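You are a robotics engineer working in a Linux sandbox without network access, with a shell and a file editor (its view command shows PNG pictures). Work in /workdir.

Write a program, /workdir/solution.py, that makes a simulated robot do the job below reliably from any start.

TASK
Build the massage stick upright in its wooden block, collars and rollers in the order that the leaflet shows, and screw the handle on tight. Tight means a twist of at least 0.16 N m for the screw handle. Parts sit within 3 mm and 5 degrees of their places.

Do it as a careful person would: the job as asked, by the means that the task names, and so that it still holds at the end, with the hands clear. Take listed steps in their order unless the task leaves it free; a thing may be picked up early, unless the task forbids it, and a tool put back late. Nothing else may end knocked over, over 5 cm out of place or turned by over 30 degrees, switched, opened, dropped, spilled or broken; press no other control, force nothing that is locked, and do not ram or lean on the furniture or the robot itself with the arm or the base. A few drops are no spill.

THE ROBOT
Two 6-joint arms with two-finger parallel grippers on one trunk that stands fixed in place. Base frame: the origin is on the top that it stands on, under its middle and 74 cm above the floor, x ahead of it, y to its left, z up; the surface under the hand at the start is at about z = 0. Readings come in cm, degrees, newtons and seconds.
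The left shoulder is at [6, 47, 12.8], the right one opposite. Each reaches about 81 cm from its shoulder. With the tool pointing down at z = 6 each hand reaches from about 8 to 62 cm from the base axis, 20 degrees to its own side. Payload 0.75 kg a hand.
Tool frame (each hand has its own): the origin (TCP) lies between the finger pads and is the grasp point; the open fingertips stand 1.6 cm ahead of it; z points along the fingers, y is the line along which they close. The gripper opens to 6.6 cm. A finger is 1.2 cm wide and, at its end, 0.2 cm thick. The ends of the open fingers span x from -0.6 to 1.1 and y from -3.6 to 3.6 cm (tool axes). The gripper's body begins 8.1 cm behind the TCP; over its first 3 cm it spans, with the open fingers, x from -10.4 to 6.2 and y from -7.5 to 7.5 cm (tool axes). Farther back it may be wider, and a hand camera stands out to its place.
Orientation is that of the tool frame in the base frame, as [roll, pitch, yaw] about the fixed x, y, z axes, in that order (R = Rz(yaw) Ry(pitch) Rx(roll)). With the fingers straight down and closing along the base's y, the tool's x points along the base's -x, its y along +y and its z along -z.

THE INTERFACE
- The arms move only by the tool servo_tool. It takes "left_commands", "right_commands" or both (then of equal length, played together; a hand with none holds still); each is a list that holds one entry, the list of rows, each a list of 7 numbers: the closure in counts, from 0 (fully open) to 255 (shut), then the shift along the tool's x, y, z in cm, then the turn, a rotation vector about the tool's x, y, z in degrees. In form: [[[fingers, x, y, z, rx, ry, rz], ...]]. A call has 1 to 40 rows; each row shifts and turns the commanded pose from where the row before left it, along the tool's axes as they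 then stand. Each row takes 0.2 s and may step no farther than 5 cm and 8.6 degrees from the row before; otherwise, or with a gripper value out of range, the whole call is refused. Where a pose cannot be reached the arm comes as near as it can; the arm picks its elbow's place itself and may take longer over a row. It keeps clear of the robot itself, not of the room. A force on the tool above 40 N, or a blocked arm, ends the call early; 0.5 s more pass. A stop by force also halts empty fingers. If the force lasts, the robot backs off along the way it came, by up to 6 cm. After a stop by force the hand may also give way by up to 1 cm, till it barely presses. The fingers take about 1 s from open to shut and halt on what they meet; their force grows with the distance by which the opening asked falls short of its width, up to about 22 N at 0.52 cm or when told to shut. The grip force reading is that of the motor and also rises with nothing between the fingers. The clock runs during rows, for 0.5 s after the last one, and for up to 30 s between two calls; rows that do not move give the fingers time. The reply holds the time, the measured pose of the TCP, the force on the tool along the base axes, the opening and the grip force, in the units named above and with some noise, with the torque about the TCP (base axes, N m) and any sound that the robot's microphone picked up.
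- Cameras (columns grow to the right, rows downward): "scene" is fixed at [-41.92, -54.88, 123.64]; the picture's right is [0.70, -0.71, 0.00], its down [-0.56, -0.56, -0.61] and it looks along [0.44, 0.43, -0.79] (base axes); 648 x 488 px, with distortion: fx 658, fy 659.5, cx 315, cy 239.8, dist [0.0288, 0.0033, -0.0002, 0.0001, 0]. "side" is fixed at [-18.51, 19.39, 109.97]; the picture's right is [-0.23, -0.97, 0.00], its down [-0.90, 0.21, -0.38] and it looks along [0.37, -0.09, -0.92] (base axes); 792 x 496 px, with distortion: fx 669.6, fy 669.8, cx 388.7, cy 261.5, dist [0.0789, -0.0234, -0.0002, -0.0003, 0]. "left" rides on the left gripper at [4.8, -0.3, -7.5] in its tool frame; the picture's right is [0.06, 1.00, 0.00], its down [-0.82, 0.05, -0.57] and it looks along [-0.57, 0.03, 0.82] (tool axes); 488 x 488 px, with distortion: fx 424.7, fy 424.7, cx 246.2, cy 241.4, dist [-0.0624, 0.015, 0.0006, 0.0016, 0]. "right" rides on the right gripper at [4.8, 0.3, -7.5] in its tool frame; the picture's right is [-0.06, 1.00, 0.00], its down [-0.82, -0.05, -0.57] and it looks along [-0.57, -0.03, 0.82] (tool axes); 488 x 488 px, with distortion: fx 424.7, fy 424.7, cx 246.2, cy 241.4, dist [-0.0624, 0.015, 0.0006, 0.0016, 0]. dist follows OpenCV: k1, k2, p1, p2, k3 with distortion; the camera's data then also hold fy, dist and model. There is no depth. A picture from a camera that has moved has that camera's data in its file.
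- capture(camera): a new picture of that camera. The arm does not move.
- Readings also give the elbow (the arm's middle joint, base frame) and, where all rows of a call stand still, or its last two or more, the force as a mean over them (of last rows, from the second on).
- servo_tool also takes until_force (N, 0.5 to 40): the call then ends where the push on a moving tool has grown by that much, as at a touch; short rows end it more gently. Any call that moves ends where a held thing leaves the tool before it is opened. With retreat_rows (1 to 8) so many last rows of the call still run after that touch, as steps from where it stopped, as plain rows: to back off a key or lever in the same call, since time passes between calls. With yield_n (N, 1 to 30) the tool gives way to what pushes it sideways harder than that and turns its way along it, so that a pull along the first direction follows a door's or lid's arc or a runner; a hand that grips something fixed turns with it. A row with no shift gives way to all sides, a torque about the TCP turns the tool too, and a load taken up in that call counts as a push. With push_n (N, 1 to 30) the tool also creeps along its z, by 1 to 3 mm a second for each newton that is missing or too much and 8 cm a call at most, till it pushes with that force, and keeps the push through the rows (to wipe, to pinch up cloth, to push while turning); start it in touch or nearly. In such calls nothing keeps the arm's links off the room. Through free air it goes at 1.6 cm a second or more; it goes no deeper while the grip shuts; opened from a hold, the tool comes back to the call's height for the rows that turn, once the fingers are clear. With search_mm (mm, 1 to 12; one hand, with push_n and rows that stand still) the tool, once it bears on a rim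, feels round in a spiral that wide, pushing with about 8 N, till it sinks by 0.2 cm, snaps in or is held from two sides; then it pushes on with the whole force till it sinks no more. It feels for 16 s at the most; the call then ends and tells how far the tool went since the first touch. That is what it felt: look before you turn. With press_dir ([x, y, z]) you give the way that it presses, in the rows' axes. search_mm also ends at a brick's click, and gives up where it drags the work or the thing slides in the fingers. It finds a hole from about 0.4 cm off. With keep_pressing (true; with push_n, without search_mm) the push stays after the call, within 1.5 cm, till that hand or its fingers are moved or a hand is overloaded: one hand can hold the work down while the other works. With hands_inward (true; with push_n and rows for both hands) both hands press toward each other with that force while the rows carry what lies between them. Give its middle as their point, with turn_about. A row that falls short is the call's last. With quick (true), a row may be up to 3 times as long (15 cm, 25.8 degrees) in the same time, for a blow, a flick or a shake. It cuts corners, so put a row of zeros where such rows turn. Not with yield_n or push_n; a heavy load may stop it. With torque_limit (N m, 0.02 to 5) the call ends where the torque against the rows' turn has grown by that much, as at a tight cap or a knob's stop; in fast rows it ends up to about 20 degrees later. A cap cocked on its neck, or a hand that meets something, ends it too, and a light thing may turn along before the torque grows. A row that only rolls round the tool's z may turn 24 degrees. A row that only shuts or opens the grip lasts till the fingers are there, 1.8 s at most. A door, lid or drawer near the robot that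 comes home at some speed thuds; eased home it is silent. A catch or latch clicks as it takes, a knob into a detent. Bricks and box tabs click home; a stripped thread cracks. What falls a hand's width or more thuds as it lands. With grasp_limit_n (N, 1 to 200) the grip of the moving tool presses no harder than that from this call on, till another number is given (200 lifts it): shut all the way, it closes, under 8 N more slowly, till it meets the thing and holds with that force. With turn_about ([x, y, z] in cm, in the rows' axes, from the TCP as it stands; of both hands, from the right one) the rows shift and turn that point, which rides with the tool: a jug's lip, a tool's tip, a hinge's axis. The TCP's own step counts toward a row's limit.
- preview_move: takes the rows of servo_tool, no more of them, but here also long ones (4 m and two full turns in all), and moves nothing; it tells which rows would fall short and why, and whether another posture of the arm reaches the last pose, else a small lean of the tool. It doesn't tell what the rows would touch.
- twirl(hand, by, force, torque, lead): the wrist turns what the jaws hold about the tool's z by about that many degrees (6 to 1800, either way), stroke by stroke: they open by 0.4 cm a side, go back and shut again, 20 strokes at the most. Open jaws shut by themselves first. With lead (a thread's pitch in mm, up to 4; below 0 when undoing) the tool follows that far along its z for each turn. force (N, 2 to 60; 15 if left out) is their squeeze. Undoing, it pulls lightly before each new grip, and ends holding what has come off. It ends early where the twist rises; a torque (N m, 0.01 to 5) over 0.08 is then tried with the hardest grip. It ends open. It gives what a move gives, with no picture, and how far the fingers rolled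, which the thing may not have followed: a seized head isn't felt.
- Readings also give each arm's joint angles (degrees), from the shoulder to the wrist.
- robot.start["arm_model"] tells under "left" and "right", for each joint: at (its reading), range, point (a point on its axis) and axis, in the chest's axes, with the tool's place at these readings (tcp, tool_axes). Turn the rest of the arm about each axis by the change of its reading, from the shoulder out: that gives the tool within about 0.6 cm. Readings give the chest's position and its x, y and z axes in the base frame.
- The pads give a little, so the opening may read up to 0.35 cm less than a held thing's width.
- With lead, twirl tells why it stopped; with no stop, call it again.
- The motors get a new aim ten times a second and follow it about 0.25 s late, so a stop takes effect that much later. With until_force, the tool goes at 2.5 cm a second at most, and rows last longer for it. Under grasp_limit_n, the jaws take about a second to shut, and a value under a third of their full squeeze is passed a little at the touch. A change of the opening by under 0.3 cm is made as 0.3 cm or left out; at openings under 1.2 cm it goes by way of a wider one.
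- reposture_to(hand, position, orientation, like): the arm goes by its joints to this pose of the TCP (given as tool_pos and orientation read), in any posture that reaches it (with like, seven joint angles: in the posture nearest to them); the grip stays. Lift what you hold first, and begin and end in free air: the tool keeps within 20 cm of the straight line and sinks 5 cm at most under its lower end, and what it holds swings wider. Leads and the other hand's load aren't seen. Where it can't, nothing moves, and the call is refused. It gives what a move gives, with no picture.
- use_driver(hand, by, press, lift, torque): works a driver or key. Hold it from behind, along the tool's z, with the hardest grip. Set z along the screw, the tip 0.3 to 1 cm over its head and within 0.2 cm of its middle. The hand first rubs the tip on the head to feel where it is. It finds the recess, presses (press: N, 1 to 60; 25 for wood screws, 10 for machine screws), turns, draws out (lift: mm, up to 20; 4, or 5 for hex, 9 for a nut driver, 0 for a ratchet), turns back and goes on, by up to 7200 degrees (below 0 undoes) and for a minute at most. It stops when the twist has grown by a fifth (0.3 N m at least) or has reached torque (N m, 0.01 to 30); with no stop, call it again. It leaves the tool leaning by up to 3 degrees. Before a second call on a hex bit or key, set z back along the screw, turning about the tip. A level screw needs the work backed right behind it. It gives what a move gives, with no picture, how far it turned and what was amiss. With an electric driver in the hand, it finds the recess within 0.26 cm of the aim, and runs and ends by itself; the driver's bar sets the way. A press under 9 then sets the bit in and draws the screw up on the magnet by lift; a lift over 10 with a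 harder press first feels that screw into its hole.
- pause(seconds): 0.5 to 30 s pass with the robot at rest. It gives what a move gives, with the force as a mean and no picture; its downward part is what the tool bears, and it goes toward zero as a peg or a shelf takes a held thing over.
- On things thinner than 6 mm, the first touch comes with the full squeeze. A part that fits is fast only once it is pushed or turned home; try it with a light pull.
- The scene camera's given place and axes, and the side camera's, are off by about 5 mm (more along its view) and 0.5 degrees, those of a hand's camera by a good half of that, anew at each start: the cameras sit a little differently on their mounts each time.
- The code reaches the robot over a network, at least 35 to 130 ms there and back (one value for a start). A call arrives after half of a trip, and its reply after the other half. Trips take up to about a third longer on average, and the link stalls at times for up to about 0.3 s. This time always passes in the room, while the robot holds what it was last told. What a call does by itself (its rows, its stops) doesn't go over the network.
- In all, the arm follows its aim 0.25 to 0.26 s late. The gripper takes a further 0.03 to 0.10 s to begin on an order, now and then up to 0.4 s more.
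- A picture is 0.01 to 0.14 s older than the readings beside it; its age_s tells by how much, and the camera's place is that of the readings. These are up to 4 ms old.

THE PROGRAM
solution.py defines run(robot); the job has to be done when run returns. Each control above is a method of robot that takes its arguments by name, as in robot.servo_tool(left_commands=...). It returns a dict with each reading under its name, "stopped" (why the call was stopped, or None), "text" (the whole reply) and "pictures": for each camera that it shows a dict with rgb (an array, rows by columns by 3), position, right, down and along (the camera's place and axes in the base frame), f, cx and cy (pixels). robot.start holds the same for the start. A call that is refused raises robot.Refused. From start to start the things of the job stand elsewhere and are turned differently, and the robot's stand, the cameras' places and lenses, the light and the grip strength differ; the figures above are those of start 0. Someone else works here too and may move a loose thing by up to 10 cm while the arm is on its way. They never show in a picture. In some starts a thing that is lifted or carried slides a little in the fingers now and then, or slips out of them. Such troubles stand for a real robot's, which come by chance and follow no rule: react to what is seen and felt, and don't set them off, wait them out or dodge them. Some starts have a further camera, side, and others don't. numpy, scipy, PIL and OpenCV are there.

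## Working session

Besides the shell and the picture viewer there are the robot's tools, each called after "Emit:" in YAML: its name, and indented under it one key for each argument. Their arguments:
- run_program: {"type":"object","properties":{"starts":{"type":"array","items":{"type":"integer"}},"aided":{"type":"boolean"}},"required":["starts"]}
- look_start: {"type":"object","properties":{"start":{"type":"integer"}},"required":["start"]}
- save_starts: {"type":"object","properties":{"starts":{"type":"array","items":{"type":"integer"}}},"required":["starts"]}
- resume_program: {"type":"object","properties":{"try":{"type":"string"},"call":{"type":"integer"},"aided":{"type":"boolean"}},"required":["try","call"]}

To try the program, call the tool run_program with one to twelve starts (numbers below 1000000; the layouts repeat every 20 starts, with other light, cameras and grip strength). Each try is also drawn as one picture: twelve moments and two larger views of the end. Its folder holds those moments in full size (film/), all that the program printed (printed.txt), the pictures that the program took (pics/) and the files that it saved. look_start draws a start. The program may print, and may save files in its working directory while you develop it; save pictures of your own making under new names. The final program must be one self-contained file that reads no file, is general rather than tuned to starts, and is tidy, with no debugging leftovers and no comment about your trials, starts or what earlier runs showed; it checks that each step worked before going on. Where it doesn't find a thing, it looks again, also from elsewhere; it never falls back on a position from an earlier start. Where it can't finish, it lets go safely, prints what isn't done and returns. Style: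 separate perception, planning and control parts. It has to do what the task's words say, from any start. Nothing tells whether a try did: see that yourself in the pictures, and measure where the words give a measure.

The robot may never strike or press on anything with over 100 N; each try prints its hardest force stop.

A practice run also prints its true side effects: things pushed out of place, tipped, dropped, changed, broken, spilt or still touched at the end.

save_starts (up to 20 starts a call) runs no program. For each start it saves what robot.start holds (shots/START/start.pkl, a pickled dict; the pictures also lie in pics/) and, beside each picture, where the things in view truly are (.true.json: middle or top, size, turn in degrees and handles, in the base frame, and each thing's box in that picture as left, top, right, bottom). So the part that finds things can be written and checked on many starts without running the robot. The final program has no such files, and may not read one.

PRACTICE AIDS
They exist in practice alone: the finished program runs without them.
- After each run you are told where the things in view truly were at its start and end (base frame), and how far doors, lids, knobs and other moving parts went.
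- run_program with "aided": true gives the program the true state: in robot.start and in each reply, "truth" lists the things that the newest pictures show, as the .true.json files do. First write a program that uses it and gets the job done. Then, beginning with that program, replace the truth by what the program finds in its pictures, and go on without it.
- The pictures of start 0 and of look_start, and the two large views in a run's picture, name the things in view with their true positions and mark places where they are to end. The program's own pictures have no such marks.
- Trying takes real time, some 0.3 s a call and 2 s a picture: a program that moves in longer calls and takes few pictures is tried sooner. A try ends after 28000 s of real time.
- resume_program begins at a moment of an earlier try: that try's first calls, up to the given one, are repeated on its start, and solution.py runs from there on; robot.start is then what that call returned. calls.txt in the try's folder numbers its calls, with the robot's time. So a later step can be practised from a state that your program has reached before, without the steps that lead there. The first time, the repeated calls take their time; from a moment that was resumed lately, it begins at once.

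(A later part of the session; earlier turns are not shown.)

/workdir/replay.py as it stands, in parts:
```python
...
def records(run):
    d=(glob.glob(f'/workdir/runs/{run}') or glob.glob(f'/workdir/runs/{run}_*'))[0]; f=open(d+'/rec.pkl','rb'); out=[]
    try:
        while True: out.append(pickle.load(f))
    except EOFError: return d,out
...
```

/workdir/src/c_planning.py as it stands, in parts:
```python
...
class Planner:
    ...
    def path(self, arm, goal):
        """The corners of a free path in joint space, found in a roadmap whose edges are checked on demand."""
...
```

```bash
cd /workdir && sed -n '352,376p' runs/017_start29/log.txt | cut -c1-220; cat sv.py; cat replay.py; ls runs/017_start29/v3[01]*.png runs/017_start29/v29*.png; cat runs/017_start29/printed.txt | tail -20 | cut -c1-400
```

```text
[294] ON knobbly
[294]   fetch left collar[ 9.06 22.31  0.5 ][0. 0. 1.]q1.00 7.05
[295]     travel left [12.15 25.98  9.65] [-51. -14. 134. -30.  59. -85.] miss [ 0.12  0.22 -0.1 ]
[296]     pick collar[ 9.22 22.41  0.6 ][0. 0. 1.]q1.00 [0.14 0.09 0.  ]
[297]       settle [-0.21  0.02 -0.26] [-0.65  0.5   0.1   0.11 -0.4  -0.13]
[298]     pick collar[ 9.24 22.44  0.63][0. 0. 1.]q1.00 [0.02 0.03 0.  ]
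[299]       creep [ 0.02  0.08 -0.03] 2.58 lag 0.01 [ 0.7 -0.2  1.5]
[300]       creep [-0.06  0.01  0.02] 1.85 lag 0 [1.4 0.9 2.4]
[301]       creep [-0.05  0.05 -0.  ] 1.11 lag 0 [ 1.3 -0.4  2.4]
[302]       creep [ 0.01  0.03 -0.01] 0.48 lag 0.07 [0.3 0.  1.5]
[303]       creep [-0.01  0.03 -0.01] -0.02 lag 0.09 [0.3 0.7 2.1]
[304]     grip 2.88
[306] STOPPED stopped in row 22 (left hand): the held thing left the tool; the commanded pose is now the measured one
[306] TEXT heard: thud
[308] calib 78 size [1.55 0.85 1.66 0.23] xy med/90 [0.03 0.07] range% 0.60
[308]     [-0.37  0.23 -0.19  1.65  2.05 -2.81 -0.    0.   -0.01  0.03 -0.08 -0.    0.09  0.26 -0.34 -0.13 -0.   -0.31]
[308]     [-0.8   0.88 -0.34  2.8   2.22  1.82 -0.    0.02  0.07  0.28  0.35 -0.   -0.09  0.12 -0.   -0.18  0.04  0.12]
[309]     travel left [ 9.84 24.58 37.74] [-81. -16.  76.   0. 105.   3.] miss [ 0.18 -0.25 -0.25]
[310]     on stack 0.00 [0. 0. 0.] 0.19
[311]     travel left [20.05 22.21 38.58] [-17.  -9. 104. -84. 102. -80.] miss [ 0.09 -0.06 -0.22]
[312]     on stack 0.00 [0. 0. 0.] 0.19
[313]     travel left [15.49 23.94 38.58] [-15. -33. 120. -85.  85. -90.] miss [-0.15  0.09  0.03]
[314]     on stack 0.00 [0. 0. 0.] 0.20
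[315]     travel right [ 24.28 -36.44  35.66] [ 30. -22.  85.  -0. 100.   0.] miss [-0.18  0.06 -0.01]
[317]     travel left [29. 32. 36.] [-46. -21.  89.  18.  81. 150.] miss [ 0.25 -0.19  0.34]
import sys,glob
from lib import *
ims=[]; d=None
for k in sys.argv[2:]:
    if ':' in k: r,k=k.split(':'); d=(glob.glob(f'runs/{r}') or glob.glob(f'runs/{r}_*') or ['tmp/replay'])[0]
    im=cv2.imread(f'{d}/v{k}.png'); im=(255*(im/255.)**.8).astype(np.uint8); cv2.putText(im,k,(5,20),0,.7,(0,255,255),2); ims.append(im)
n=int(sys.argv[1]); o=tile(ims,n)
if n>3: o=cv2.resize(o,None,fx=3/n,fy=3/n,interpolation=cv2.INTER_AREA)
cv2.imwrite('tmp/a.png',o)
import sys,glob,pickle,os
def records(run):
    d=(glob.glob(f'/workdir/runs/{run}') or glob.glob(f'/workdir/runs/{run}_*'))[0]; f=open(d+'/rec.pkl','rb'); out=[]
    try:
        while True: out.append(pickle.load(f))
    except EOFError: return d,out
class Done(BaseException): pass
class Fake:
    class Refused(Exception): pass
    def __init__(s,rec,upto): s.start=rec[0]; s.rec=rec; s.k=0; s.upto=upto
    def __getattr__(s,name):
        def call(**kw):
            s.k+=1
            if s.k>=len(s.rec) or s.k>s.upto: raise Done
            if s.rec[s.k][0]!=name: print('DIVERGED',s.k,name); raise Done
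            return s.rec[s.k][2]
        return call
def replay(run,upto=10**9,own=True,quiet=True):
    """own: with the run's own program. Returns its globals; g['VIEWS'][n] are (picture, frame, wood, clear, tool)"""
    d,rec=records(run); g={'__name__':'__main__'}
    exec(compile(open(d+'/solution.py' if own else '/workdir/solution.py').read(),'solution.py','exec'),g)
    os.makedirs('/workdir/tmp/replay',exist_ok=True); g['_S']['out']='/workdir/tmp/replay'
    if quiet: g['log']=lambda *a:None
    g['VIEWS']={}; sv=g['seen_view']
    def seen(v):
        n=g['_S']['ids'][id(v.rgb)]; g['VIEWS'][n]=(list(rec[n][2]['pictures'].values())[0],v.frame,[a for a in g['JOB'].arms if a.side==rec[n][1]['camera']][0].wood,v.clear,v.tool)
        if not quiet: sv(v)
    g['seen_view']=seen
    init=g['Job'].__init__
    def i2(s,r): g['JOB']=s; init(s,r)
    g['Job'].__init__=i2; g['REC']=rec
    try: g['run'](Fake(rec,upto))
    except Done: pass
    return g
def fresh():
    g={'__name__':'__main__'}; exec(compile(''.join(open(f).read() for f in sorted(glob.glob('/workdir/src/[a-ez]_*.py'))),'src','exec'),g); return g
def view(G,g,n):
    p,f,w,c,t=g['VIEWS'][n]; v=G['View'](p,f,w); v.clear=c; v.tool=t; return v
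if __name__=='__main__': replay(sys.argv[1],int(sys.argv[2]) if len(sys.argv)>2 else 10**9,False,False)
runs/017_start29/v29.png
runs/017_start29/v294.png
runs/017_start29/v296.png
runs/017_start29/v298.png
runs/017_start29/v31.png
runs/017_start29/v310.png
runs/017_start29/v312.png
runs/017_start29/v314.png
runs/017_start29/v318.png
[450] TEXT right hand out of reach, approached as far as the arm can: row 7 (row 7: joint 5 at its end (1 is at the shoulder); short by 0.8 cm and 3.0 degrees)
[451] TEXT right hand out of reach, approached as far as the arm can: row 1 (row 1: joint 5 at its end (1 is at the shoulder); short by 0.8 cm and 2.0 degrees)
[451] SETBACK the right arm did not get where it was sent
[494] SETBACK the rod's tip is not in sight
[504] TEXT left hand out of reach, approached as far as the arm can: row 10 (row 10: joint 6 at its end (1 is at the shoulder); short by 0.3 cm and 2.0 degrees)
[529] TEXT right hand out of reach, approached as far as the arm can: row 8 (row 8: joint 5 at its end (1 is at the shoulder); short by 1.7 cm and 5.0 degrees)
[536] SETBACK the block is not in sight
[537] STOPPED stopped in row 20 (right hand): the force on the tool passed its limit at 62 N (the readings are from after the stop); the commanded pose is now the measured one
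[537] SETBACK the right arm was stopped: stopped in row 20 (right hand): the force on the tool passed its limit at 62 N (the readings are from after the stop); the commanded pose is now the measured o
[539] STOPPED stopped in row 2 (right hand): the force on the tool passed its limit at 52 N (the readings are from after the stop); the commanded pose is now the measured one
[539] SETBACK the right arm was stopped: stopped in row 2 (right hand): the force on the tool passed its limit at 52 N (the readings are from after the stop); the commanded pose is now the measured on
[541] STOPPED stopped in row 2 (right hand): the force on the tool passed its limit at 50 N (the readings are from after the stop); the commanded pose is now the measured one
[541] SETBACK the right arm was stopped: stopped in row 2 (right hand): the force on the tool passed its limit at 50 N (the readings are from after the stop); the commanded pose is now the measured on
[543] STOPPED stopped in row 2 (right hand): the force on the tool passed its limit at 41 N (the readings are from after the stop); the commanded pose is now the measured one
[543] SETBACK the right arm was stopped: stopped in row 2 (right hand): the force on the tool passed its limit at 41 N (the readings are from after the stop); the commanded pose is now the measured on
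[545] STOPPED stopped in row 2 (right hand): the force on the tool passed its limit at 46 N (the readings are from after the stop); the commanded pose is now the measured one
[545] SETBACK the right arm was stopped: stopped in row 2 (right hand): the force on the tool passed its limit at 46 N (the readings are from after the stop); the commanded pose is now the measured on
Not done: the right arm was stopped: stopped in row 2 (right hand): the force on the tool passed its limit at 46 N (the readings are from after the stop); the commanded pose is now the measured one. On the rod: collar, knobbly, smooth, ribbed, ribbed, smooth, knobbly. The handle is not tight.
[547] STOPPED stopped in row 2 (right hand): the force on the tool passed its limit at 43 N (the readings are from after the stop); the commanded pose is now the measured one
[547] END real 3188.83 cpu 261.50
```

```bash
cd /workdir && cat > tmp/w1.py <<'E'
import sys; sys.path.insert(0,'/workdir')
from replay import *
d,rec=records(sys.argv[1])
for n in map(int,sys.argv[3:]):
    o=rec[n][2]
    print(n,rec[n][0],[(t['name'],t.get('centre'),t.get('tilt')) for t in o.get('truth',[]) if sys.argv[2] in t['name']])
E
python3 tmp/w1.py 017_start29 collar 298 304 305 306 307 308 310 312 318 330 401; python3 - <<'E'
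import sys; sys.path.insert(0,'/workdir')
from replay import *
d,rec=records('017_start29')
print(rec[305][2]['text']); print(rec[306][2]['text'])
E
grep -n 'STOPPED\|SETBACK\|heard' runs/017_start{22,30,36}/log.txt | cut -c1-200
```

```text
298 capture [('end collar', [13.5, 10.0, 10.7], 0), ('end collar', [9.8, 22.3, 0.5], 0)]
304 servo_tool [('end collar', [13.5, 10.0, 10.7], 0), ('end collar', [9.8, 22.3, 0.5], 0)]
305 servo_tool [('end collar', [13.5, 10.0, 10.7], 0), ('end collar', [9.6, 22.7, 5.7], 1)]
306 servo_tool [('end collar', [13.5, 10.0, 10.7], 0), ('end collar', [33.6, 4.8, 0.5], 0)]
307 servo_tool [('end collar', [13.5, 10.0, 10.7], 0), ('end collar', [33.6, 4.8, 0.5], 0)]
308 servo_tool [('end collar', [13.5, 10.0, 10.7], 0), ('end collar', [33.6, 4.8, 0.5], 0)]
310 capture [('end collar', [13.5, 10.0, 10.7], 0), ('end collar', [33.6, 4.8, 0.5], 0)]
312 capture [('end collar', [13.5, 10.0, 10.7], 0), ('end collar', [33.6, 4.8, 0.5], 0)]
318 capture [('end collar', [13.5, 10.0, 10.7], 0), ('end collar', [33.6, 4.8, 0.5], 0)]
330 servo_tool [('end collar', [13.5, 10.0, 10.7], 0), ('end collar', [33.6, 4.8, 0.5], 0)]
401 capture [('end collar', [13.5, 10.0, 10.7], 0), ('end collar', [33.6, 4.8, 0.5], 0)]
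time_s: 501.3
left_tool_pos: [9.92, 22.76, 6.99]
left_orientation: [-178.2, -26.5, -130.8]
left_force: [0.6, -0.7, -2.5]
left_wrist_torque: [-0.06, -0.03, 0.02]
left_grip_width: 2.88
left_grasp_force: 33.4
left_joint angles: [61.5, -19.5, 0.0, 146.9, 34.3, 46.2, 88.3]
left_elbow: [3.9, 50.79, 43.09]
right_tool_pos: [11.75, -4.43, 36.94]
right_orientation: [-175.8, 17.1, -91.3]
right_force: [-0.4, 0.8, -2.1]
right_wrist_torque: [0.08, -0.05, 0.0]
right_grip_width: 6.56
right_grasp_force: 0.2
right_joint angles: [83.5, 9.4, 0.0, 51.5, -2.7, 101.7, -5.5]
right_elbow: [7.2, -36.28, 41.39]
left joints allow a turn about the tool's z of: [260.0, -80.0]
chest position: [0.0, -0.0, 12.78]
chest axes: [[1.0, 0.0, 0.0], [0.0, 1.0, 0.0], [0.0, 0.0, 1.0]]
time_s: 506.5
left_tool_pos: [21.47, 8.93, 35.01]
left_orientation: [-129.4, -45.1, -141.8]
left_force: [-1.1, 1.9, -1.8]
left_wrist_torque: [-0.03, 0.03, 0.02]
left_grip_width: 0.0
left_grasp_force: 25.8
left_joint angles: [57.5, -22.2, 0.0, 110.0, 37.9, 37.3, 99.0]
left_elbow: [2.88, 51.91, 42.81]
right_tool_pos: [11.75, -4.43, 36.94]
right_orientation: [-175.8, 17.1, -91.3]
right_force: [0.3, -0.3, -1.5]
right_wrist_torque: [0.14, -0.01, -0.01]
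right_grip_width: 6.56
right_grasp_force: 0.0
right_joint angles: [83.5, 9.4, 0.0, 51.5, -2.7, 101.7, -5.5]
right_elbow: [7.2, -36.28, 41.39]
left joints allow a turn about the tool's z of: [270.0, -70.0]
chest position: [0.0, -0.0, 12.78]
chest axes: [[1.0, 0.0, 0.0], [0.0, 1.0, 0.0], [0.0, 0.0, 1.0]]
heard: thud
stopped in row 22 (left hand): the held thing left the tool; the commanded pose is now the measured one
runs/017_start22/log.txt:133:[83] TEXT heard: thud
runs/017_start22/log.txt:206:[149] TEXT heard: thud
runs/017_start22/log.txt:319:[251] SETBACK the smooth did not go onto the rod
runs/017_start22/log.txt:336:[266] SETBACK the smooth did not go onto the rod
runs/017_start22/log.txt:339:[269] SETBACK the smooth does not sit well in the fingers
runs/017_start22/log.txt:492:[412] SETBACK the handle did not go onto the stud
runs/017_start22/log.txt:631:[642] STOPPED stopped in row 20 (right hand): the torque grew by the amount asked; the commanded pose is now the measured one
runs/017_start30/log.txt:60:[50] SETBACK the collar is no longer where it was
runs/017_start30/log.txt:91:[80] TEXT heard: thud
runs/017_start30/log.txt:401:[362] SETBACK the handle did not go onto the stud
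runs/017_start30/log.txt:524:[563] STOPPED stopped in row 11 (right hand): the torque grew by the amount asked; the commanded pose is now the measured one
runs/017_start36/log.txt:125:[81] TEXT heard: thud
runs/017_start36/log.txt:166:[118] TEXT heard: thud
runs/017_start36/log.txt:345:[295] SETBACK the smooth did not go onto the rod
runs/017_start36/log.txt:427:[372] SETBACK the fingers missed the collar
runs/017_start36/log.txt:602:[626] STOPPED stopped in row 22 (left hand): the torque grew by the amount asked; the commanded pose is now the measured one
```

View /workdir/runs/017_start29/film.png

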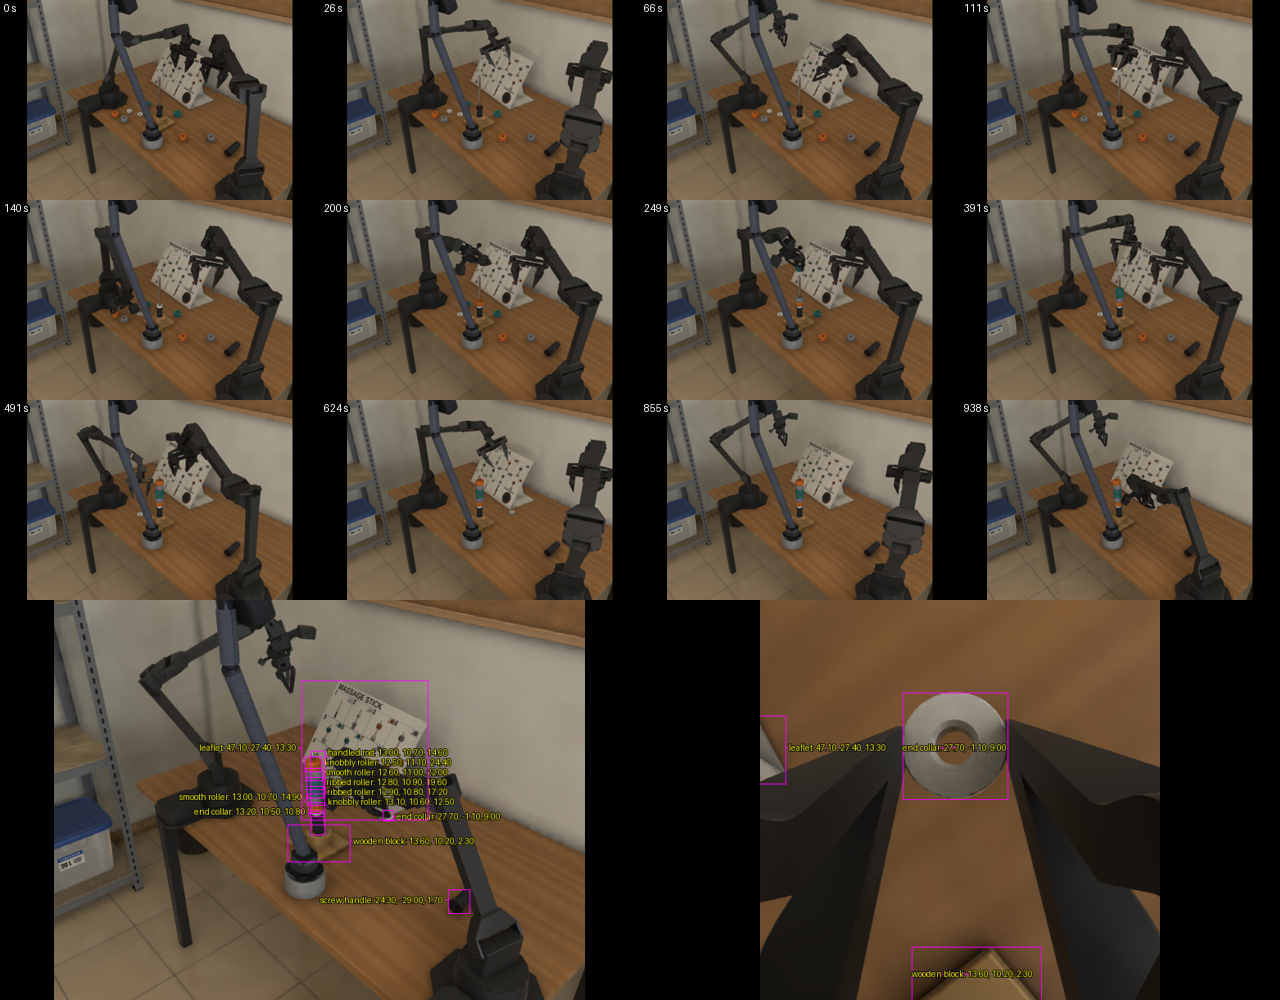

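```bash
cd /workdir && ls -la runs/017_start20 runs/017_start37 | head -30; du -sh runs/017_start22 runs/017_start22/rec.pkl; df -h /workdir | tail -1; free -m; sed -n '285,375p' runs/017_start22/log.txt | cut -c1-180
```

```text
runs/017_start20:
total 39364
drwxr-xr-x  4 agent agent     4096 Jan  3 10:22 .
drwxr-xr-x 44 agent agent     4096 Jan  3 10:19 ..
drwxr-xr-x  2 agent agent    12288 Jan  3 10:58 .link
-rw-r--r--  1 agent agent    15572 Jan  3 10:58 log.txt
drwxr-xr-x  2 agent agent     4096 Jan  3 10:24 pics
-rw-r--r--  1 agent agent       21 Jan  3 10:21 printed.txt
-rw-r--r--  1 agent agent 33467511 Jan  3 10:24 rec.pkl
-rw-r--r--  1 agent agent    81268 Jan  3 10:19 solution.py
-rw-r--r--  1 agent agent   280691 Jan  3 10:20 v11.png
-rw-r--r--  1 agent agent   268399 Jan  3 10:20 v13.png
-rw-r--r--  1 agent agent   268900 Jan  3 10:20 v16.png
-rw-r--r--  1 agent agent   282398 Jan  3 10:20 v18.png
-rw-r--r--  1 agent agent   271453 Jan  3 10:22 v20.png
-rw-r--r--  1 agent agent   259958 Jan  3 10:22 v22.png
-rw-r--r--  1 agent agent   272167 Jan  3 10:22 v24.png
-rw-r--r--  1 agent agent   232636 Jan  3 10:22 v27.png
-rw-r--r--  1 agent agent   230944 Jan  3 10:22 v29.png
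-rw-r--r--  1 agent agent   263716 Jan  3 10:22 v31.png
-rw-r--r--  1 agent agent   258812 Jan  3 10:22 v33.png
-rw-r--r--  1 agent agent   264175 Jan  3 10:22 v36.png
-rw-r--r--  1 agent agent   238535 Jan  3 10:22 v38.png
-rw-r--r--  1 agent agent   257938 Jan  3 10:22 v40.png
-rw-r--r--  1 agent agent   241624 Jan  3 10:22 v42.png
-rw-r--r--  1 agent agent   258101 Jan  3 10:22 v44.png
-rw-r--r--  1 agent agent   288495 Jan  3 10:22 v46.png
-rw-r--r--  1 agent agent   268101 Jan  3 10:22 v48.png
-rw-r--r--  1 agent agent   223377 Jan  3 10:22 v50.png
-rw-r--r--  1 agent agent   224235 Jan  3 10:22 v52.png
161M	runs/017_start22
/dev/vda        252G  4.1G   78G   5% /
               total        used        free      shared  buff/cache   available
Mem:            3984         345        3265          13         598        3638
Swap:              0           0           0
[222] calib 74 size [1.12 1.04 1.45 0.05] xy med/90 [0.03 0.07] range% 0.49
[222]     [ 0.39  0.33 -0.15 -1.1   1.07  1.46 -0.    0.03  0.03  0.11  0.11 -0.    0.3   0.18  0.1   0.1  -0.15 -0.1 ]
[222]     [ 0.39  0.34  0.54 -1.28  0.39  0.61 -0.    0.03  0.12  0.15  0.08 -0.   -0.05 -0.19  0.1  -0.4   0.04  0.06]
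[223]     travel right [ 3.95 -6.84 31.63] [ 98.  15.  59. -11.  96.  41.] miss [ 0.23  0.03 -0.5 ]
[224]     on stack 0.70 [-0.07  0.05 -0.26] 0.88
[224] ON ribbed
[224]   fetch right smooth[ 12.19 -36.     1.2 ][0. 0. 1.]q0.83 5.87
[225]     travel right [ 14.42 -32.13   9.7 ] [ 60.   1. 121.   0.  84.   0.] miss [-0.05 -0.48 -0.06]
[226]     pick smooth[ 12.24 -36.     1.45][0. 0. 1.]q0.97 [ 0.03 -0.04  0.  ]
[227]       settle [-0.06 -0.04 -0.37] [ 0.66  1.27 -0.03 -0.41 -0.33  0.8 ]
[228]     pick smooth[ 12.18 -36.12   1.38][0. 0. 1.]q0.99 [-0.04 -0.09  0.  ]
[229]       creep [-0.07  0.03  0.  ] 2.69 lag 0 [0.1 0.2 1.8]
[230]       creep [ 0.05  0.02 -0.02] 2.01 lag 0.02 [ 0.7 -0.2  1.1]
[231]       creep [-0.06 -0.03  0.03] 1.26 lag 0 [0.1 0.3 2.8]
[232]       creep [-0.02 -0.02  0.01] 0.57 lag 0.01 [-0.1  0.5  2.1]
[233]       creep [ 0.03 -0.14  0.05] 0.03 lag 0.08 [0.7 0.  1.9]
[234]     grip 3.95
[236]     travel right [12.16  8.09 34.38] [ 75.  22.  60.  33.  53. 139.] miss [-0.05  0.17  1.06]
[237]       settle [-0.09 -0.24  0.52] [ 0.01 -0.54 -0.07 -0.06  0.24 -0.41]
[238]     load smooth[0.46 0.02 0.66][ 0.44  0.   -0.9 ]q0.83 was [0.34 0.   0.6 ] err[-0.29  0.04  0.05] tilt 9
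[238]     stud [13.24  4.97 28.  ] [-0.05  0.03  0.  ] 0.77
[239]       settle [-0.11  0.02 -0.72] [ 0.26  0.33  0.61 -0.38  0.16  0.06]
[240]       settle [ 0.   -0.08 -0.2 ] [-0.14 -0.76  1.73  0.29 -1.09 -0.39]
[241]       creep [ 0.03 -0.42  0.  ] 0.37 lag 0 [1.6 6.7 2.5]
[242]       creep [ 0.02 -0.17  0.  ] -0.23 lag 0 [1.1 6.4 2.2]
[243]     load smooth[0.46 0.01 0.63][ 0.44  0.   -0.9 ]q0.85 was [0.46 0.02 0.66] err[-0.38  0.12  0.07] tilt 20
[244]       creep [ 0.02 -0.01  0.  ] 0.40 lag 0.10 [1.1 6.8 2.8]
[245]       creep [-0.04 -0.01  0.  ] -0.00 lag 0.00 [1.6 6.2 2.9]
[246]       creep [-0.09 -0.03  0.  ] 4.26 lag 0.16 [1.7 6.1 3.2]
[247]       creep [-0.06  0.09 -0.  ] 4.24 lag 0.65 [1.8 6.  4.9]
[248]       creep [ 0.08  0.11 -0.  ] 4.24 lag 1.15 [-0.1 -0.2  4.8]
[249]       creep [ 0.1   0.25 -0.  ] 4.25 lag 1.66 [-1.1 -2.6  3.8]
[250]       settle [-0.08 -0.01  0.7 ] [-0.01 -0.33 -0.61  0.25 -0.08  0.22]
[251]       settle [-0.07 -0.02 -0.05] [-0.05 -0.49  1.    0.34 -0.77  0.02]
[251] SETBACK the smooth did not go onto the rod
[252]     travel right [11.58  7.87 34.38] [ 72.  25.  55.  41.  62. 128.] miss [ 0.14  0.08 -0.52]
[253]     load smooth[0.32 0.02 1.26][ 0.44 -0.   -0.9 ]q0.71 was [0.46 0.01 0.63] err[-0.38  0.33 -0.39] tilt 9
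[253]     stud [13.27  4.95 28.  ] [ 0.03 -0.03  0.  ] 0.76
[254]       settle [-0.04 -0.03  0.56] [ 0.23  1.12 -3.21 -0.46  2.09  0.16]
[255]       creep [-0.12 -0.28  0.  ] 0.10 lag 0 [2.  5.1 2.4]
[256]       creep [-0.1  -0.32  0.  ] -0.64 lag 0 [2.2 6.7 2.9]
[257]     load smooth[0.46 0.01 0.63][ 0.44 -0.   -0.9 ]q0.86 was [0.32 0.02 1.26] err[-0.34  0.06  0.  ] tilt 21
[258]       creep [-0.13  0.03  0.  ] 0.57 lag 0.08 [1.2 5.2 2.2]
[259]       creep [-0.06  0.05  0.  ] 0.35 lag 0.15 [2.3 7.  3.4]
[260]       creep [-0.01 -0.01  0.  ] -0.00 lag 0.11 [1.6 6.2 2.6]
[261]       creep [ 0.01 -0.05  0.  ] 4.26 lag 0.16 [1.5 6.1 2.9]
[262]       creep [ 0.08  0.09 -0.  ] 4.27 lag 0.67 [1.6 5.7 5.5]
[263]       creep [ 0.12  0.17 -0.  ] 4.26 lag 1.16 [-1.1 -1.8  2.2]
[264]       creep [ 0.1   0.16 -0.  ] 4.26 lag 1.66 [1.3 1.6 3.3]
[265]       settle [-0.06  0.    0.55] [-0.01  0.05 -1.06  0.21  0.37  0.05]
[266]       settle [-0.   -0.07  0.01] [-0.05 -0.47  0.81  0.07 -0.49 -0.33]
[266] SETBACK the smooth did not go onto the rod
[268]     travel right [15.2   7.68 34.38] [  91.   24.   57.  -38.   58. -133.] miss [ 0.07  0.16 -0.28]
[269]     load smooth[0.5  0.02 0.59][ 0.44 -0.   -0.9 ]q0.48 was [0.46 0.01 0.63] err[-0.39 -0.09  0.13] tilt 9
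[269] SETBACK the smooth does not sit well in the fingers
[270]     travel right [28.4  -3.34  7.57] [  69.   30.   87.  -23.   45. -127.] miss [-0.2  -0.23 -0.26]
[271]       settle [-0.01 -0.01  0.08] [ 0.07 -0.05 -0.11 -0.07  0.31 -0.21]
[272]       creep [-0.01  0.02  0.  ] 1.94 lag 0.02 [-0.5 -0.3  0.5]
[273]       creep [-0.05  0.03  0.  ] 1.43 lag 0.01 [-0.4  0.3  1.6]
[274]       creep [-0.14  0.01  0.  ] 1.02 lag 0.10 [-0.4 -0.1  1.1]
[275]       creep [-0.15 -0.    0.  ] 0.61 lag 0.19 [ 0.9 -1.3  5.8]
[276]       creep [-0.16 -0.05  0.  ] 0.60 lag 0.69 [-1.8 -3.1  9.2]
[277]       creep [-0.22 -0.2   0.  ] 0.57 lag 1.15 [-1.4 -4.5 15.1]
[278]       creep [ 0.02 -0.24  0.  ] -0.05 lag 1.04 [-1.  -3.4 13.5]
[281]   fetch right smooth[29.  -3.   1.2][0. 0. 1.]q1.00 7.15
[282]     travel right [25.12 -5.24  9.7 ] [  73.   23.   93.  -24.   47. -123.] miss [ 0.28  0.03 -0.16]
[283]     pick smooth[28.74 -2.86  1.44][0. 0. 1.]q1.00 [-0.22  0.17 -0.  ]
[284]       settle [-0.08  0.16 -0.74] [ 0.34  1.21 -0.38 -0.75  0.01  1.1 ]
[285]       settle [-0.16  0.08  0.1 ] [ 0.22  0.02 -0.35  0.34  0.59 -0.16]
[286]     pick smooth[28.78 -2.85  1.29][0. 0. 1.]q1.00 [-0.   -0.02  0.  ]
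[287]       creep [ 0.06 -0.05  0.01] 2.28 lag 0.12 [-1.3 -3.2  1.5]
[288]       creep [-0.05 -0.02 -0.03] 1.59 lag 0.13 [-1.2 -3.1  1.1]
[289]       creep [ 0.08 -0.02  0.03] 0.96 lag 0.20 [-1.7 -2.7  0.7]
[290]       creep [-0.07 -0.05 -0.04] 0.22 lag 0.16 [-0.8 -2.8  1.1]
[291]       creep [-0.09 -0.12 -0.07] -0.06 lag 0.14 [-1.5 -1.6 -0.2]
[292]     grip 3.94
[294]     travel right [14.95  7.84 34.38] [  90.   22.   59.  -33.   54. -138.] miss [ 0.38  0.35 -1.03]
[295]       settle [-0.12 -0.05 -0.49] [ 0.04  0.04  0.48  0.41  0.11 -0.03]
[296]     load smooth[ 0.21 -0.02  0.44][ 0.44 -0.   -0.9 ]q0.72 was [0.22 0.   0.45] err[-0.4   0.   -0.01] tilt 30
[296]     stud [13.17  4.95 28.  ] [-0.1  0.   0. ] 0.76
[297]       settle [ 0.01 -0.03  0.07] [-0.   -0.37  0.55 -0.02 -0.48  0.26]
[298]       creep [ 0.01 -0.37  0.  ] 0.17 lag 0 [0.6 5.6 2.6]
[299]       creep [-0.03 -0.24  0.  ] -0.26 lag 0 [0.4 7.7 2.8]
[300]     load smooth[ 0.22 -0.01  0.39][ 0.44  0.   -0.9 ]q0.94 was [ 0.21 -0.02  0.44] err[-0.3  -0.    0.01] tilt 1
[301]       creep [-0.   -0.07  0.  ] 0.39 lag 0.10 [0.2 6.  3.1]
[302]       creep [-0.   -0.05  0.  ] -0.00 lag 0.01 [0.5 6.7 2.8]
[303]       creep [-0.01 -0.01 -0.  ] 4.14 lag 0.04 [0.5 6.5 2.2]
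[304]       creep [-0.06  0.03 -0.  ] 3.65 lag 0.06 [0.1 6.2 2.6]
[305]       creep [-0.01  0.01 -0.  ] 3.21 lag 0.11 [-0.2  7.4  2.6]
[306]       creep [-0.02 -0.15  0.  ] 2.67 lag 0.07 [-0.5  6.2  1.8]
[307]       creep [0.01 0.01 0.  ] 2.18 lag 0.08 [0.9 6.2 2.6]
```

```bash
cd /workdir && python3 sv.py 3 017_start22:238 243 253 269 296 300; sed -n '322,350p;410,432p' runs/017_start36/log.txt | cut -c1-180 | grep -v settle
```

```text
[274]       creep [ 0.09  0.05 -0.07] 0.34 lag 0.11 [0.2 0.8 2. ]
[275]       creep [-0.02 -0.02  0.02] -0.07 lag 0.08 [1.  1.2 1.2]
[276]     grip 3.94
[278]     travel right [11.87 13.59 33.88] [ 78.  32.  45.  26.  54. 149.] miss [ 0.11  0.   -1.01]
[280]     load smooth[ 0.33 -0.05  0.61][ 0.59  0.   -0.81]q0.94 was [0.33 0.   0.48] err[-0.43  0.04 -0.09] tilt 19
[280]     stud [11.93  9.33 28.  ] [-1.07 -0.78  0.  ] 0.42
[283]     load smooth[ 0.33 -0.04  0.61][ 0.59  0.   -0.81]q0.90 was [ 0.33 -0.05  0.61] err[-0.48  0.1  -0.12] tilt 19
[283]     stud [11.98  9.46 28.  ] [0.05 0.12 0.  ] 0.40
[286]       creep [-0.07 -0.28  0.  ] 1.11 lag 0 [0.9 2.3 2.8]
[287]       creep [-0.15 -0.33  0.  ] -0.06 lag 0 [1.2 6.2 3.1]
[288]     load smooth[ 0.35 -0.03  0.49][ 0.59  0.   -0.81]q0.92 was [ 0.33 -0.04  0.61] err[-0.44  0.02  0.02] tilt 2
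[289]       creep [-0.13 -0.19  0.  ] 0.22 lag 0 [1.3 6.7 3.2]
[290]       creep [ 0.   -0.08  0.  ] -0.05 lag 0 [1.6 7.3 1.8]
[291]       creep [ 0.05 -0.01  0.  ] 4.03 lag 0 [3.1 5.2 2.2]
[292]       creep [0.1  0.12 0.  ] 3.93 lag 0.41 [1.4 6.9 2.8]
[293]       creep [0.06 0.15 0.  ] 3.92 lag 0.89 [0. 0. 2.]
[294]       creep [0.18 0.24 0.01] 3.93 lag 1.40 [-1.1 -2.3  3.5]
[295] SETBACK the smooth did not go onto the rod
[297]     travel right [13.59 12.75 33.88] [  91.   33.   44.  -31.   57. -142.] miss [-0.08 -0.62  1.18]
[299]     load smooth[ 0.38 -0.02  0.97][ 0.59 -0.   -0.81]q0.87 was [ 0.35 -0.03  0.49] err[-0.45  0.02  0.02] tilt 19
[299]     stud [12.96  9.96 28.  ] [0.97 0.5  0.  ] 0.69
[357] calib 70 size [ 0.83 -0.27  0.91  0.44] xy med/90 [0.03 0.05] range% 0.64
[357]     [-0.84  0.08  0.28  1.53  0.04 -1.89  0.    0.01  0.02 -0.01  0.01 -0.    0.4  -0.12 -0.47 -0.21  0.31 -0.04]
[357]     [-0.08  0.86 -0.18 -1.27  2.89  0.04 -0.    0.03  0.05  0.06 -0.18  0.    0.19 -0.04 -0.42 -0.07  0.12  0.17]
[358]     travel right [ 8.76 -4.   36.02] [ 88.  23.  39.  -4. 104.  10.] miss [ 0.04 -0.01 -0.29]
[359]     on stack 0.91 [ 0.11 -0.04 -0.19] 0.88
[359] ON knobbly
[359]   fetch right collar[29.84 -3.96  0.5 ][0. 0. 1.]q1.00 6.82
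[360]     travel right [35.8  -6.13  8.71] [42. 56. 43. 32. 98. 62.] miss [-0.17 -0.32 -1.25]
[361]     pick collar[29.39 -3.72 -0.46][0. 0. 1.]q0.73 [-0.09  0.14  0.  ]
[365]     pick collar[29.79 -3.91  0.39][0. 0. 1.]q0.83 [ 0.07 -0.1   0.  ]
[366]       creep [ 0.07 -0.18 -0.09] 3.22 lag 0.68 [ 1.6  1.6 -1.3]
[367]       creep [ 0.14 -0.12 -0.12] 2.84 lag 1.00 [ 0.8  2.5 -0.2]
[368]       creep [ 0.19 -0.22 -0.18] 2.62 lag 1.48 [0.8 0.1 1.5]
[369]     grip 0.0
[372] SETBACK the fingers missed the collar
[372]   fetch right collar[29.84 -3.96  0.5 ][0. 0. 1.]q1.00 6.93
[373]     travel right [34.7  -8.04  8.71] [40. 43. 67. 36. 80. 70.] miss [-0.06 -0.2   0.94]
[374]     pick collar[29.37 -3.57 -0.55][0. 0. 1.]q0.71 [-0.11  0.13  0.  ]
```

View /workdir/tmp/a.png

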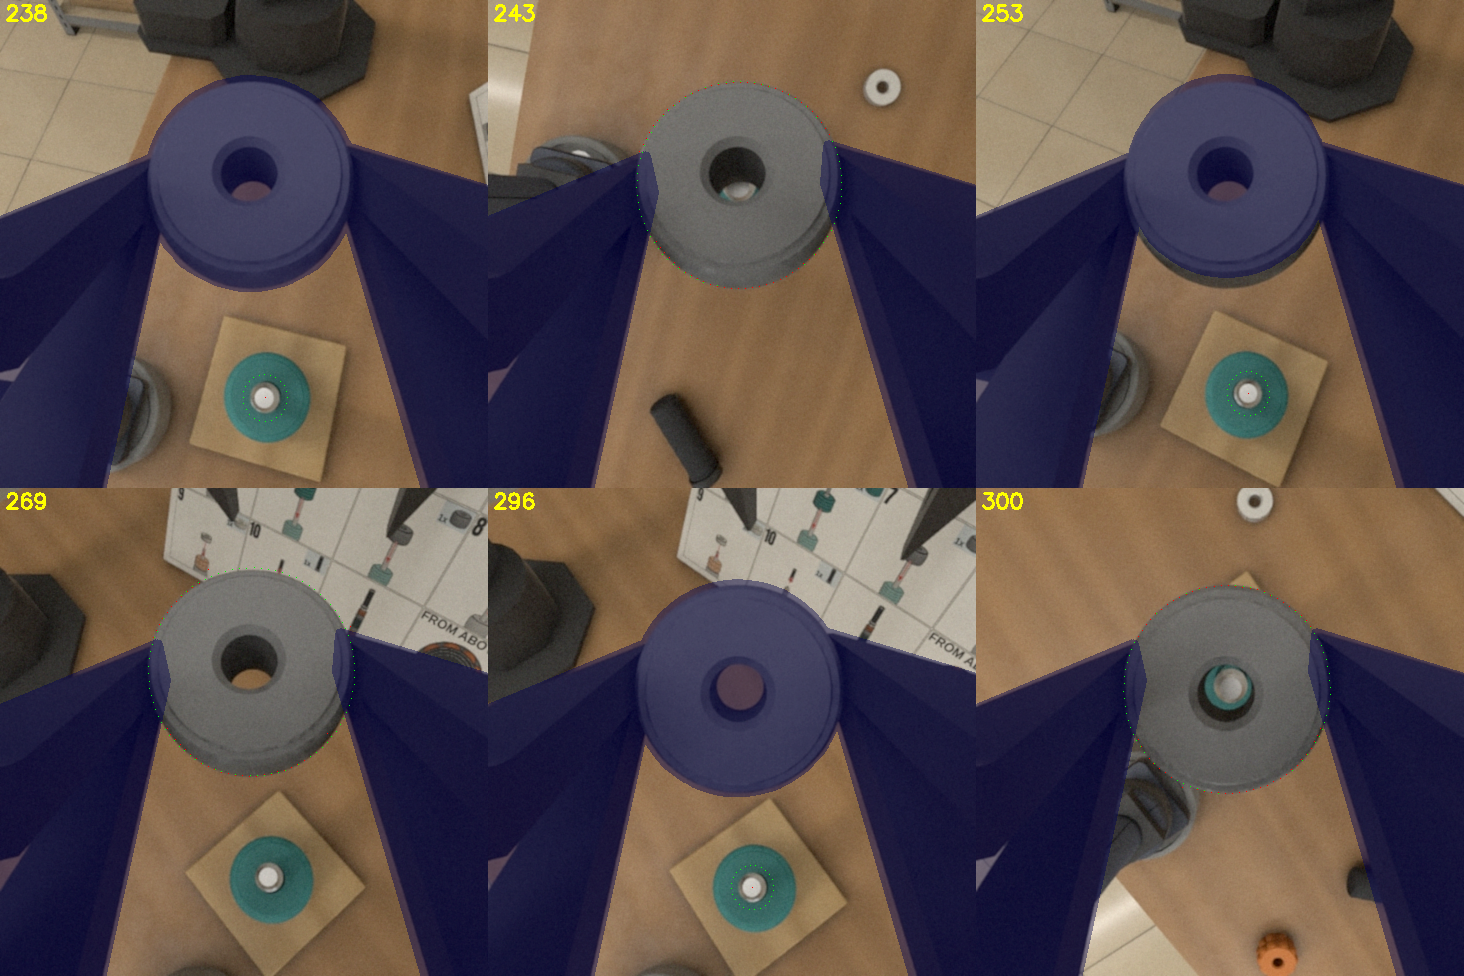

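```bash
cd /workdir && python3 tmp/w1.py 017_start22 smooth 233 234 235 236 237; python3 tmp/w1.py 017_start36 leaflet 359 360 361 365 369 372 374 380;  python3 tmp/w1.py 017_start36 collar 359 360 361 365 369 372 374 380; sed -n '415,440p' runs/017_start36/log.txt | cut -c1-170; python3 sv.py 3 017_start36:280 283 299 361 365 374
```

```text
233 servo_tool [('smooth roller', [12.5, -35.8, 1.2], 0), ('smooth roller', [13.5, 5.0, 14.8], 0)]
234 servo_tool [('smooth roller', [12.4, -35.8, 1.2], 0), ('smooth roller', [13.5, 5.0, 14.8], 0)]
235 servo_tool [('smooth roller', [12.3, -35.8, 6.6], 21), ('smooth roller', [13.5, 5.0, 14.8], 0)]
236 servo_tool [('smooth roller', [12.3, 8.7, 33.2], 7), ('smooth roller', [13.5, 5.0, 14.8], 0)]
237 servo_tool [('smooth roller', [12.3, 9.1, 33.8], 9), ('smooth roller', [13.5, 5.0, 14.8], 0)]
359 capture [('leaflet', [43.2, 34.4, 13.3], 0)]
360 servo_tool [('leaflet', [43.2, 34.4, 13.3], 0)]
361 capture [('leaflet', [43.2, 34.4, 13.3], 0)]
365 capture [('leaflet', [43.2, 34.4, 13.3], 0)]
369 servo_tool [('leaflet', [43.2, 34.4, 13.3], 0)]
372 capture [('leaflet', [43.2, 34.4, 13.3], 0)]
374 capture [('leaflet', [43.2, 34.4, 13.3], 0)]
380 servo_tool [('leaflet', [43.2, 34.4, 13.3], 0)]
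359 capture [('end collar', [30.4, -3.7, 0.5], 0), ('end collar', [13.5, 10.0, 10.7], 0)]
360 servo_tool [('end collar', [30.4, -3.7, 0.5], 0), ('end collar', [13.5, 10.0, 10.7], 0)]
361 capture [('end collar', [30.4, -3.7, 0.5], 0), ('end collar', [13.5, 10.0, 10.7], 0)]
365 capture [('end collar', [30.4, -3.7, 0.5], 0), ('end collar', [13.5, 10.0, 10.7], 0)]
369 servo_tool [('end collar', [30.4, -3.7, 0.5], 0), ('end collar', [13.5, 10.0, 10.7], 0)]
372 capture [('end collar', [30.4, -3.7, 0.5], 0), ('end collar', [13.5, 10.0, 10.7], 0)]
374 capture [('end collar', [30.4, -3.7, 0.5], 0), ('end collar', [13.5, 10.0, 10.7], 0)]
380 servo_tool [('end collar', [30.4, -3.7, 0.5], 0), ('end collar', [13.5, 10.0, 10.7], 0)]
[359] ON knobbly
[359]   fetch right collar[29.84 -3.96  0.5 ][0. 0. 1.]q1.00 6.82
[360]     travel right [35.8  -6.13  8.71] [42. 56. 43. 32. 98. 62.] miss [-0.17 -0.32 -1.25]
[361]     pick collar[29.39 -3.72 -0.46][0. 0. 1.]q0.73 [-0.09  0.14  0.  ]
[362]       settle [0.4  0.05 0.88] [-0.2  -1.01 -0.21 -0.28 -0.1  -0.28]
[363]       settle [0.35 0.13 0.84] [-0.19 -0.85 -0.31  0.02 -0.05 -0.25]
[364]       settle [-0.13 -0.05 -0.3 ] [ 0.05  0.56 -0.29  0.04  0.49  0.1 ]
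[365]     pick collar[29.79 -3.91  0.39][0. 0. 1.]q0.83 [ 0.07 -0.1   0.  ]
[366]       creep [ 0.07 -0.18 -0.09] 3.22 lag 0.68 [ 1.6  1.6 -1.3]
[367]       creep [ 0.14 -0.12 -0.12] 2.84 lag 1.00 [ 0.8  2.5 -0.2]
[368]       creep [ 0.19 -0.22 -0.18] 2.62 lag 1.48 [0.8 0.1 1.5]
[369]     grip 0.0
[372] SETBACK the fingers missed the collar
[372]   fetch right collar[29.84 -3.96  0.5 ][0. 0. 1.]q1.00 6.93
[373]     travel right [34.7  -8.04  8.71] [40. 43. 67. 36. 80. 70.] miss [-0.06 -0.2   0.94]
[374]     pick collar[29.37 -3.57 -0.55][0. 0. 1.]q0.71 [-0.11  0.13  0.  ]
[375]       settle [-0.16  0.05 -0.77] [ 0.18  0.99 -0.13  0.   -0.11 -0.44]
[376]       settle [-0.17 -0.03 -0.64] [ 0.15  0.88 -0.23 -0.16  0.25  0.13]
[377]       settle [0.02 0.02 0.13] [-0.04 -0.06 -0.13  0.07  0.19  0.15]
[378]     pick collar[29.82 -3.9   0.42][0. 0. 1.]q0.83 [ 0.1  -0.08  0.  ]
[379]       creep [ 0.05 -0.03 -0.04] 2.29 lag 0.17 [0.1 0.5 1.3]
[380]       creep [-0.04 -0.07 -0.01] 1.60 lag 0.19 [1.3 0.5 2.3]
[381]       creep [ 0.03 -0.05 -0.04] 0.88 lag 0.17 [1.4 1.1 1.1]
[382]       creep [0.04 0.06 0.01] 0.11 lag 0.10 [ 0.5 -0.2  1.7]
[383]       creep [-0.01  0.06  0.03] -0.09 lag 0.05 [ 1.5 -0.4  2.8]
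[384]     grip 2.85
```

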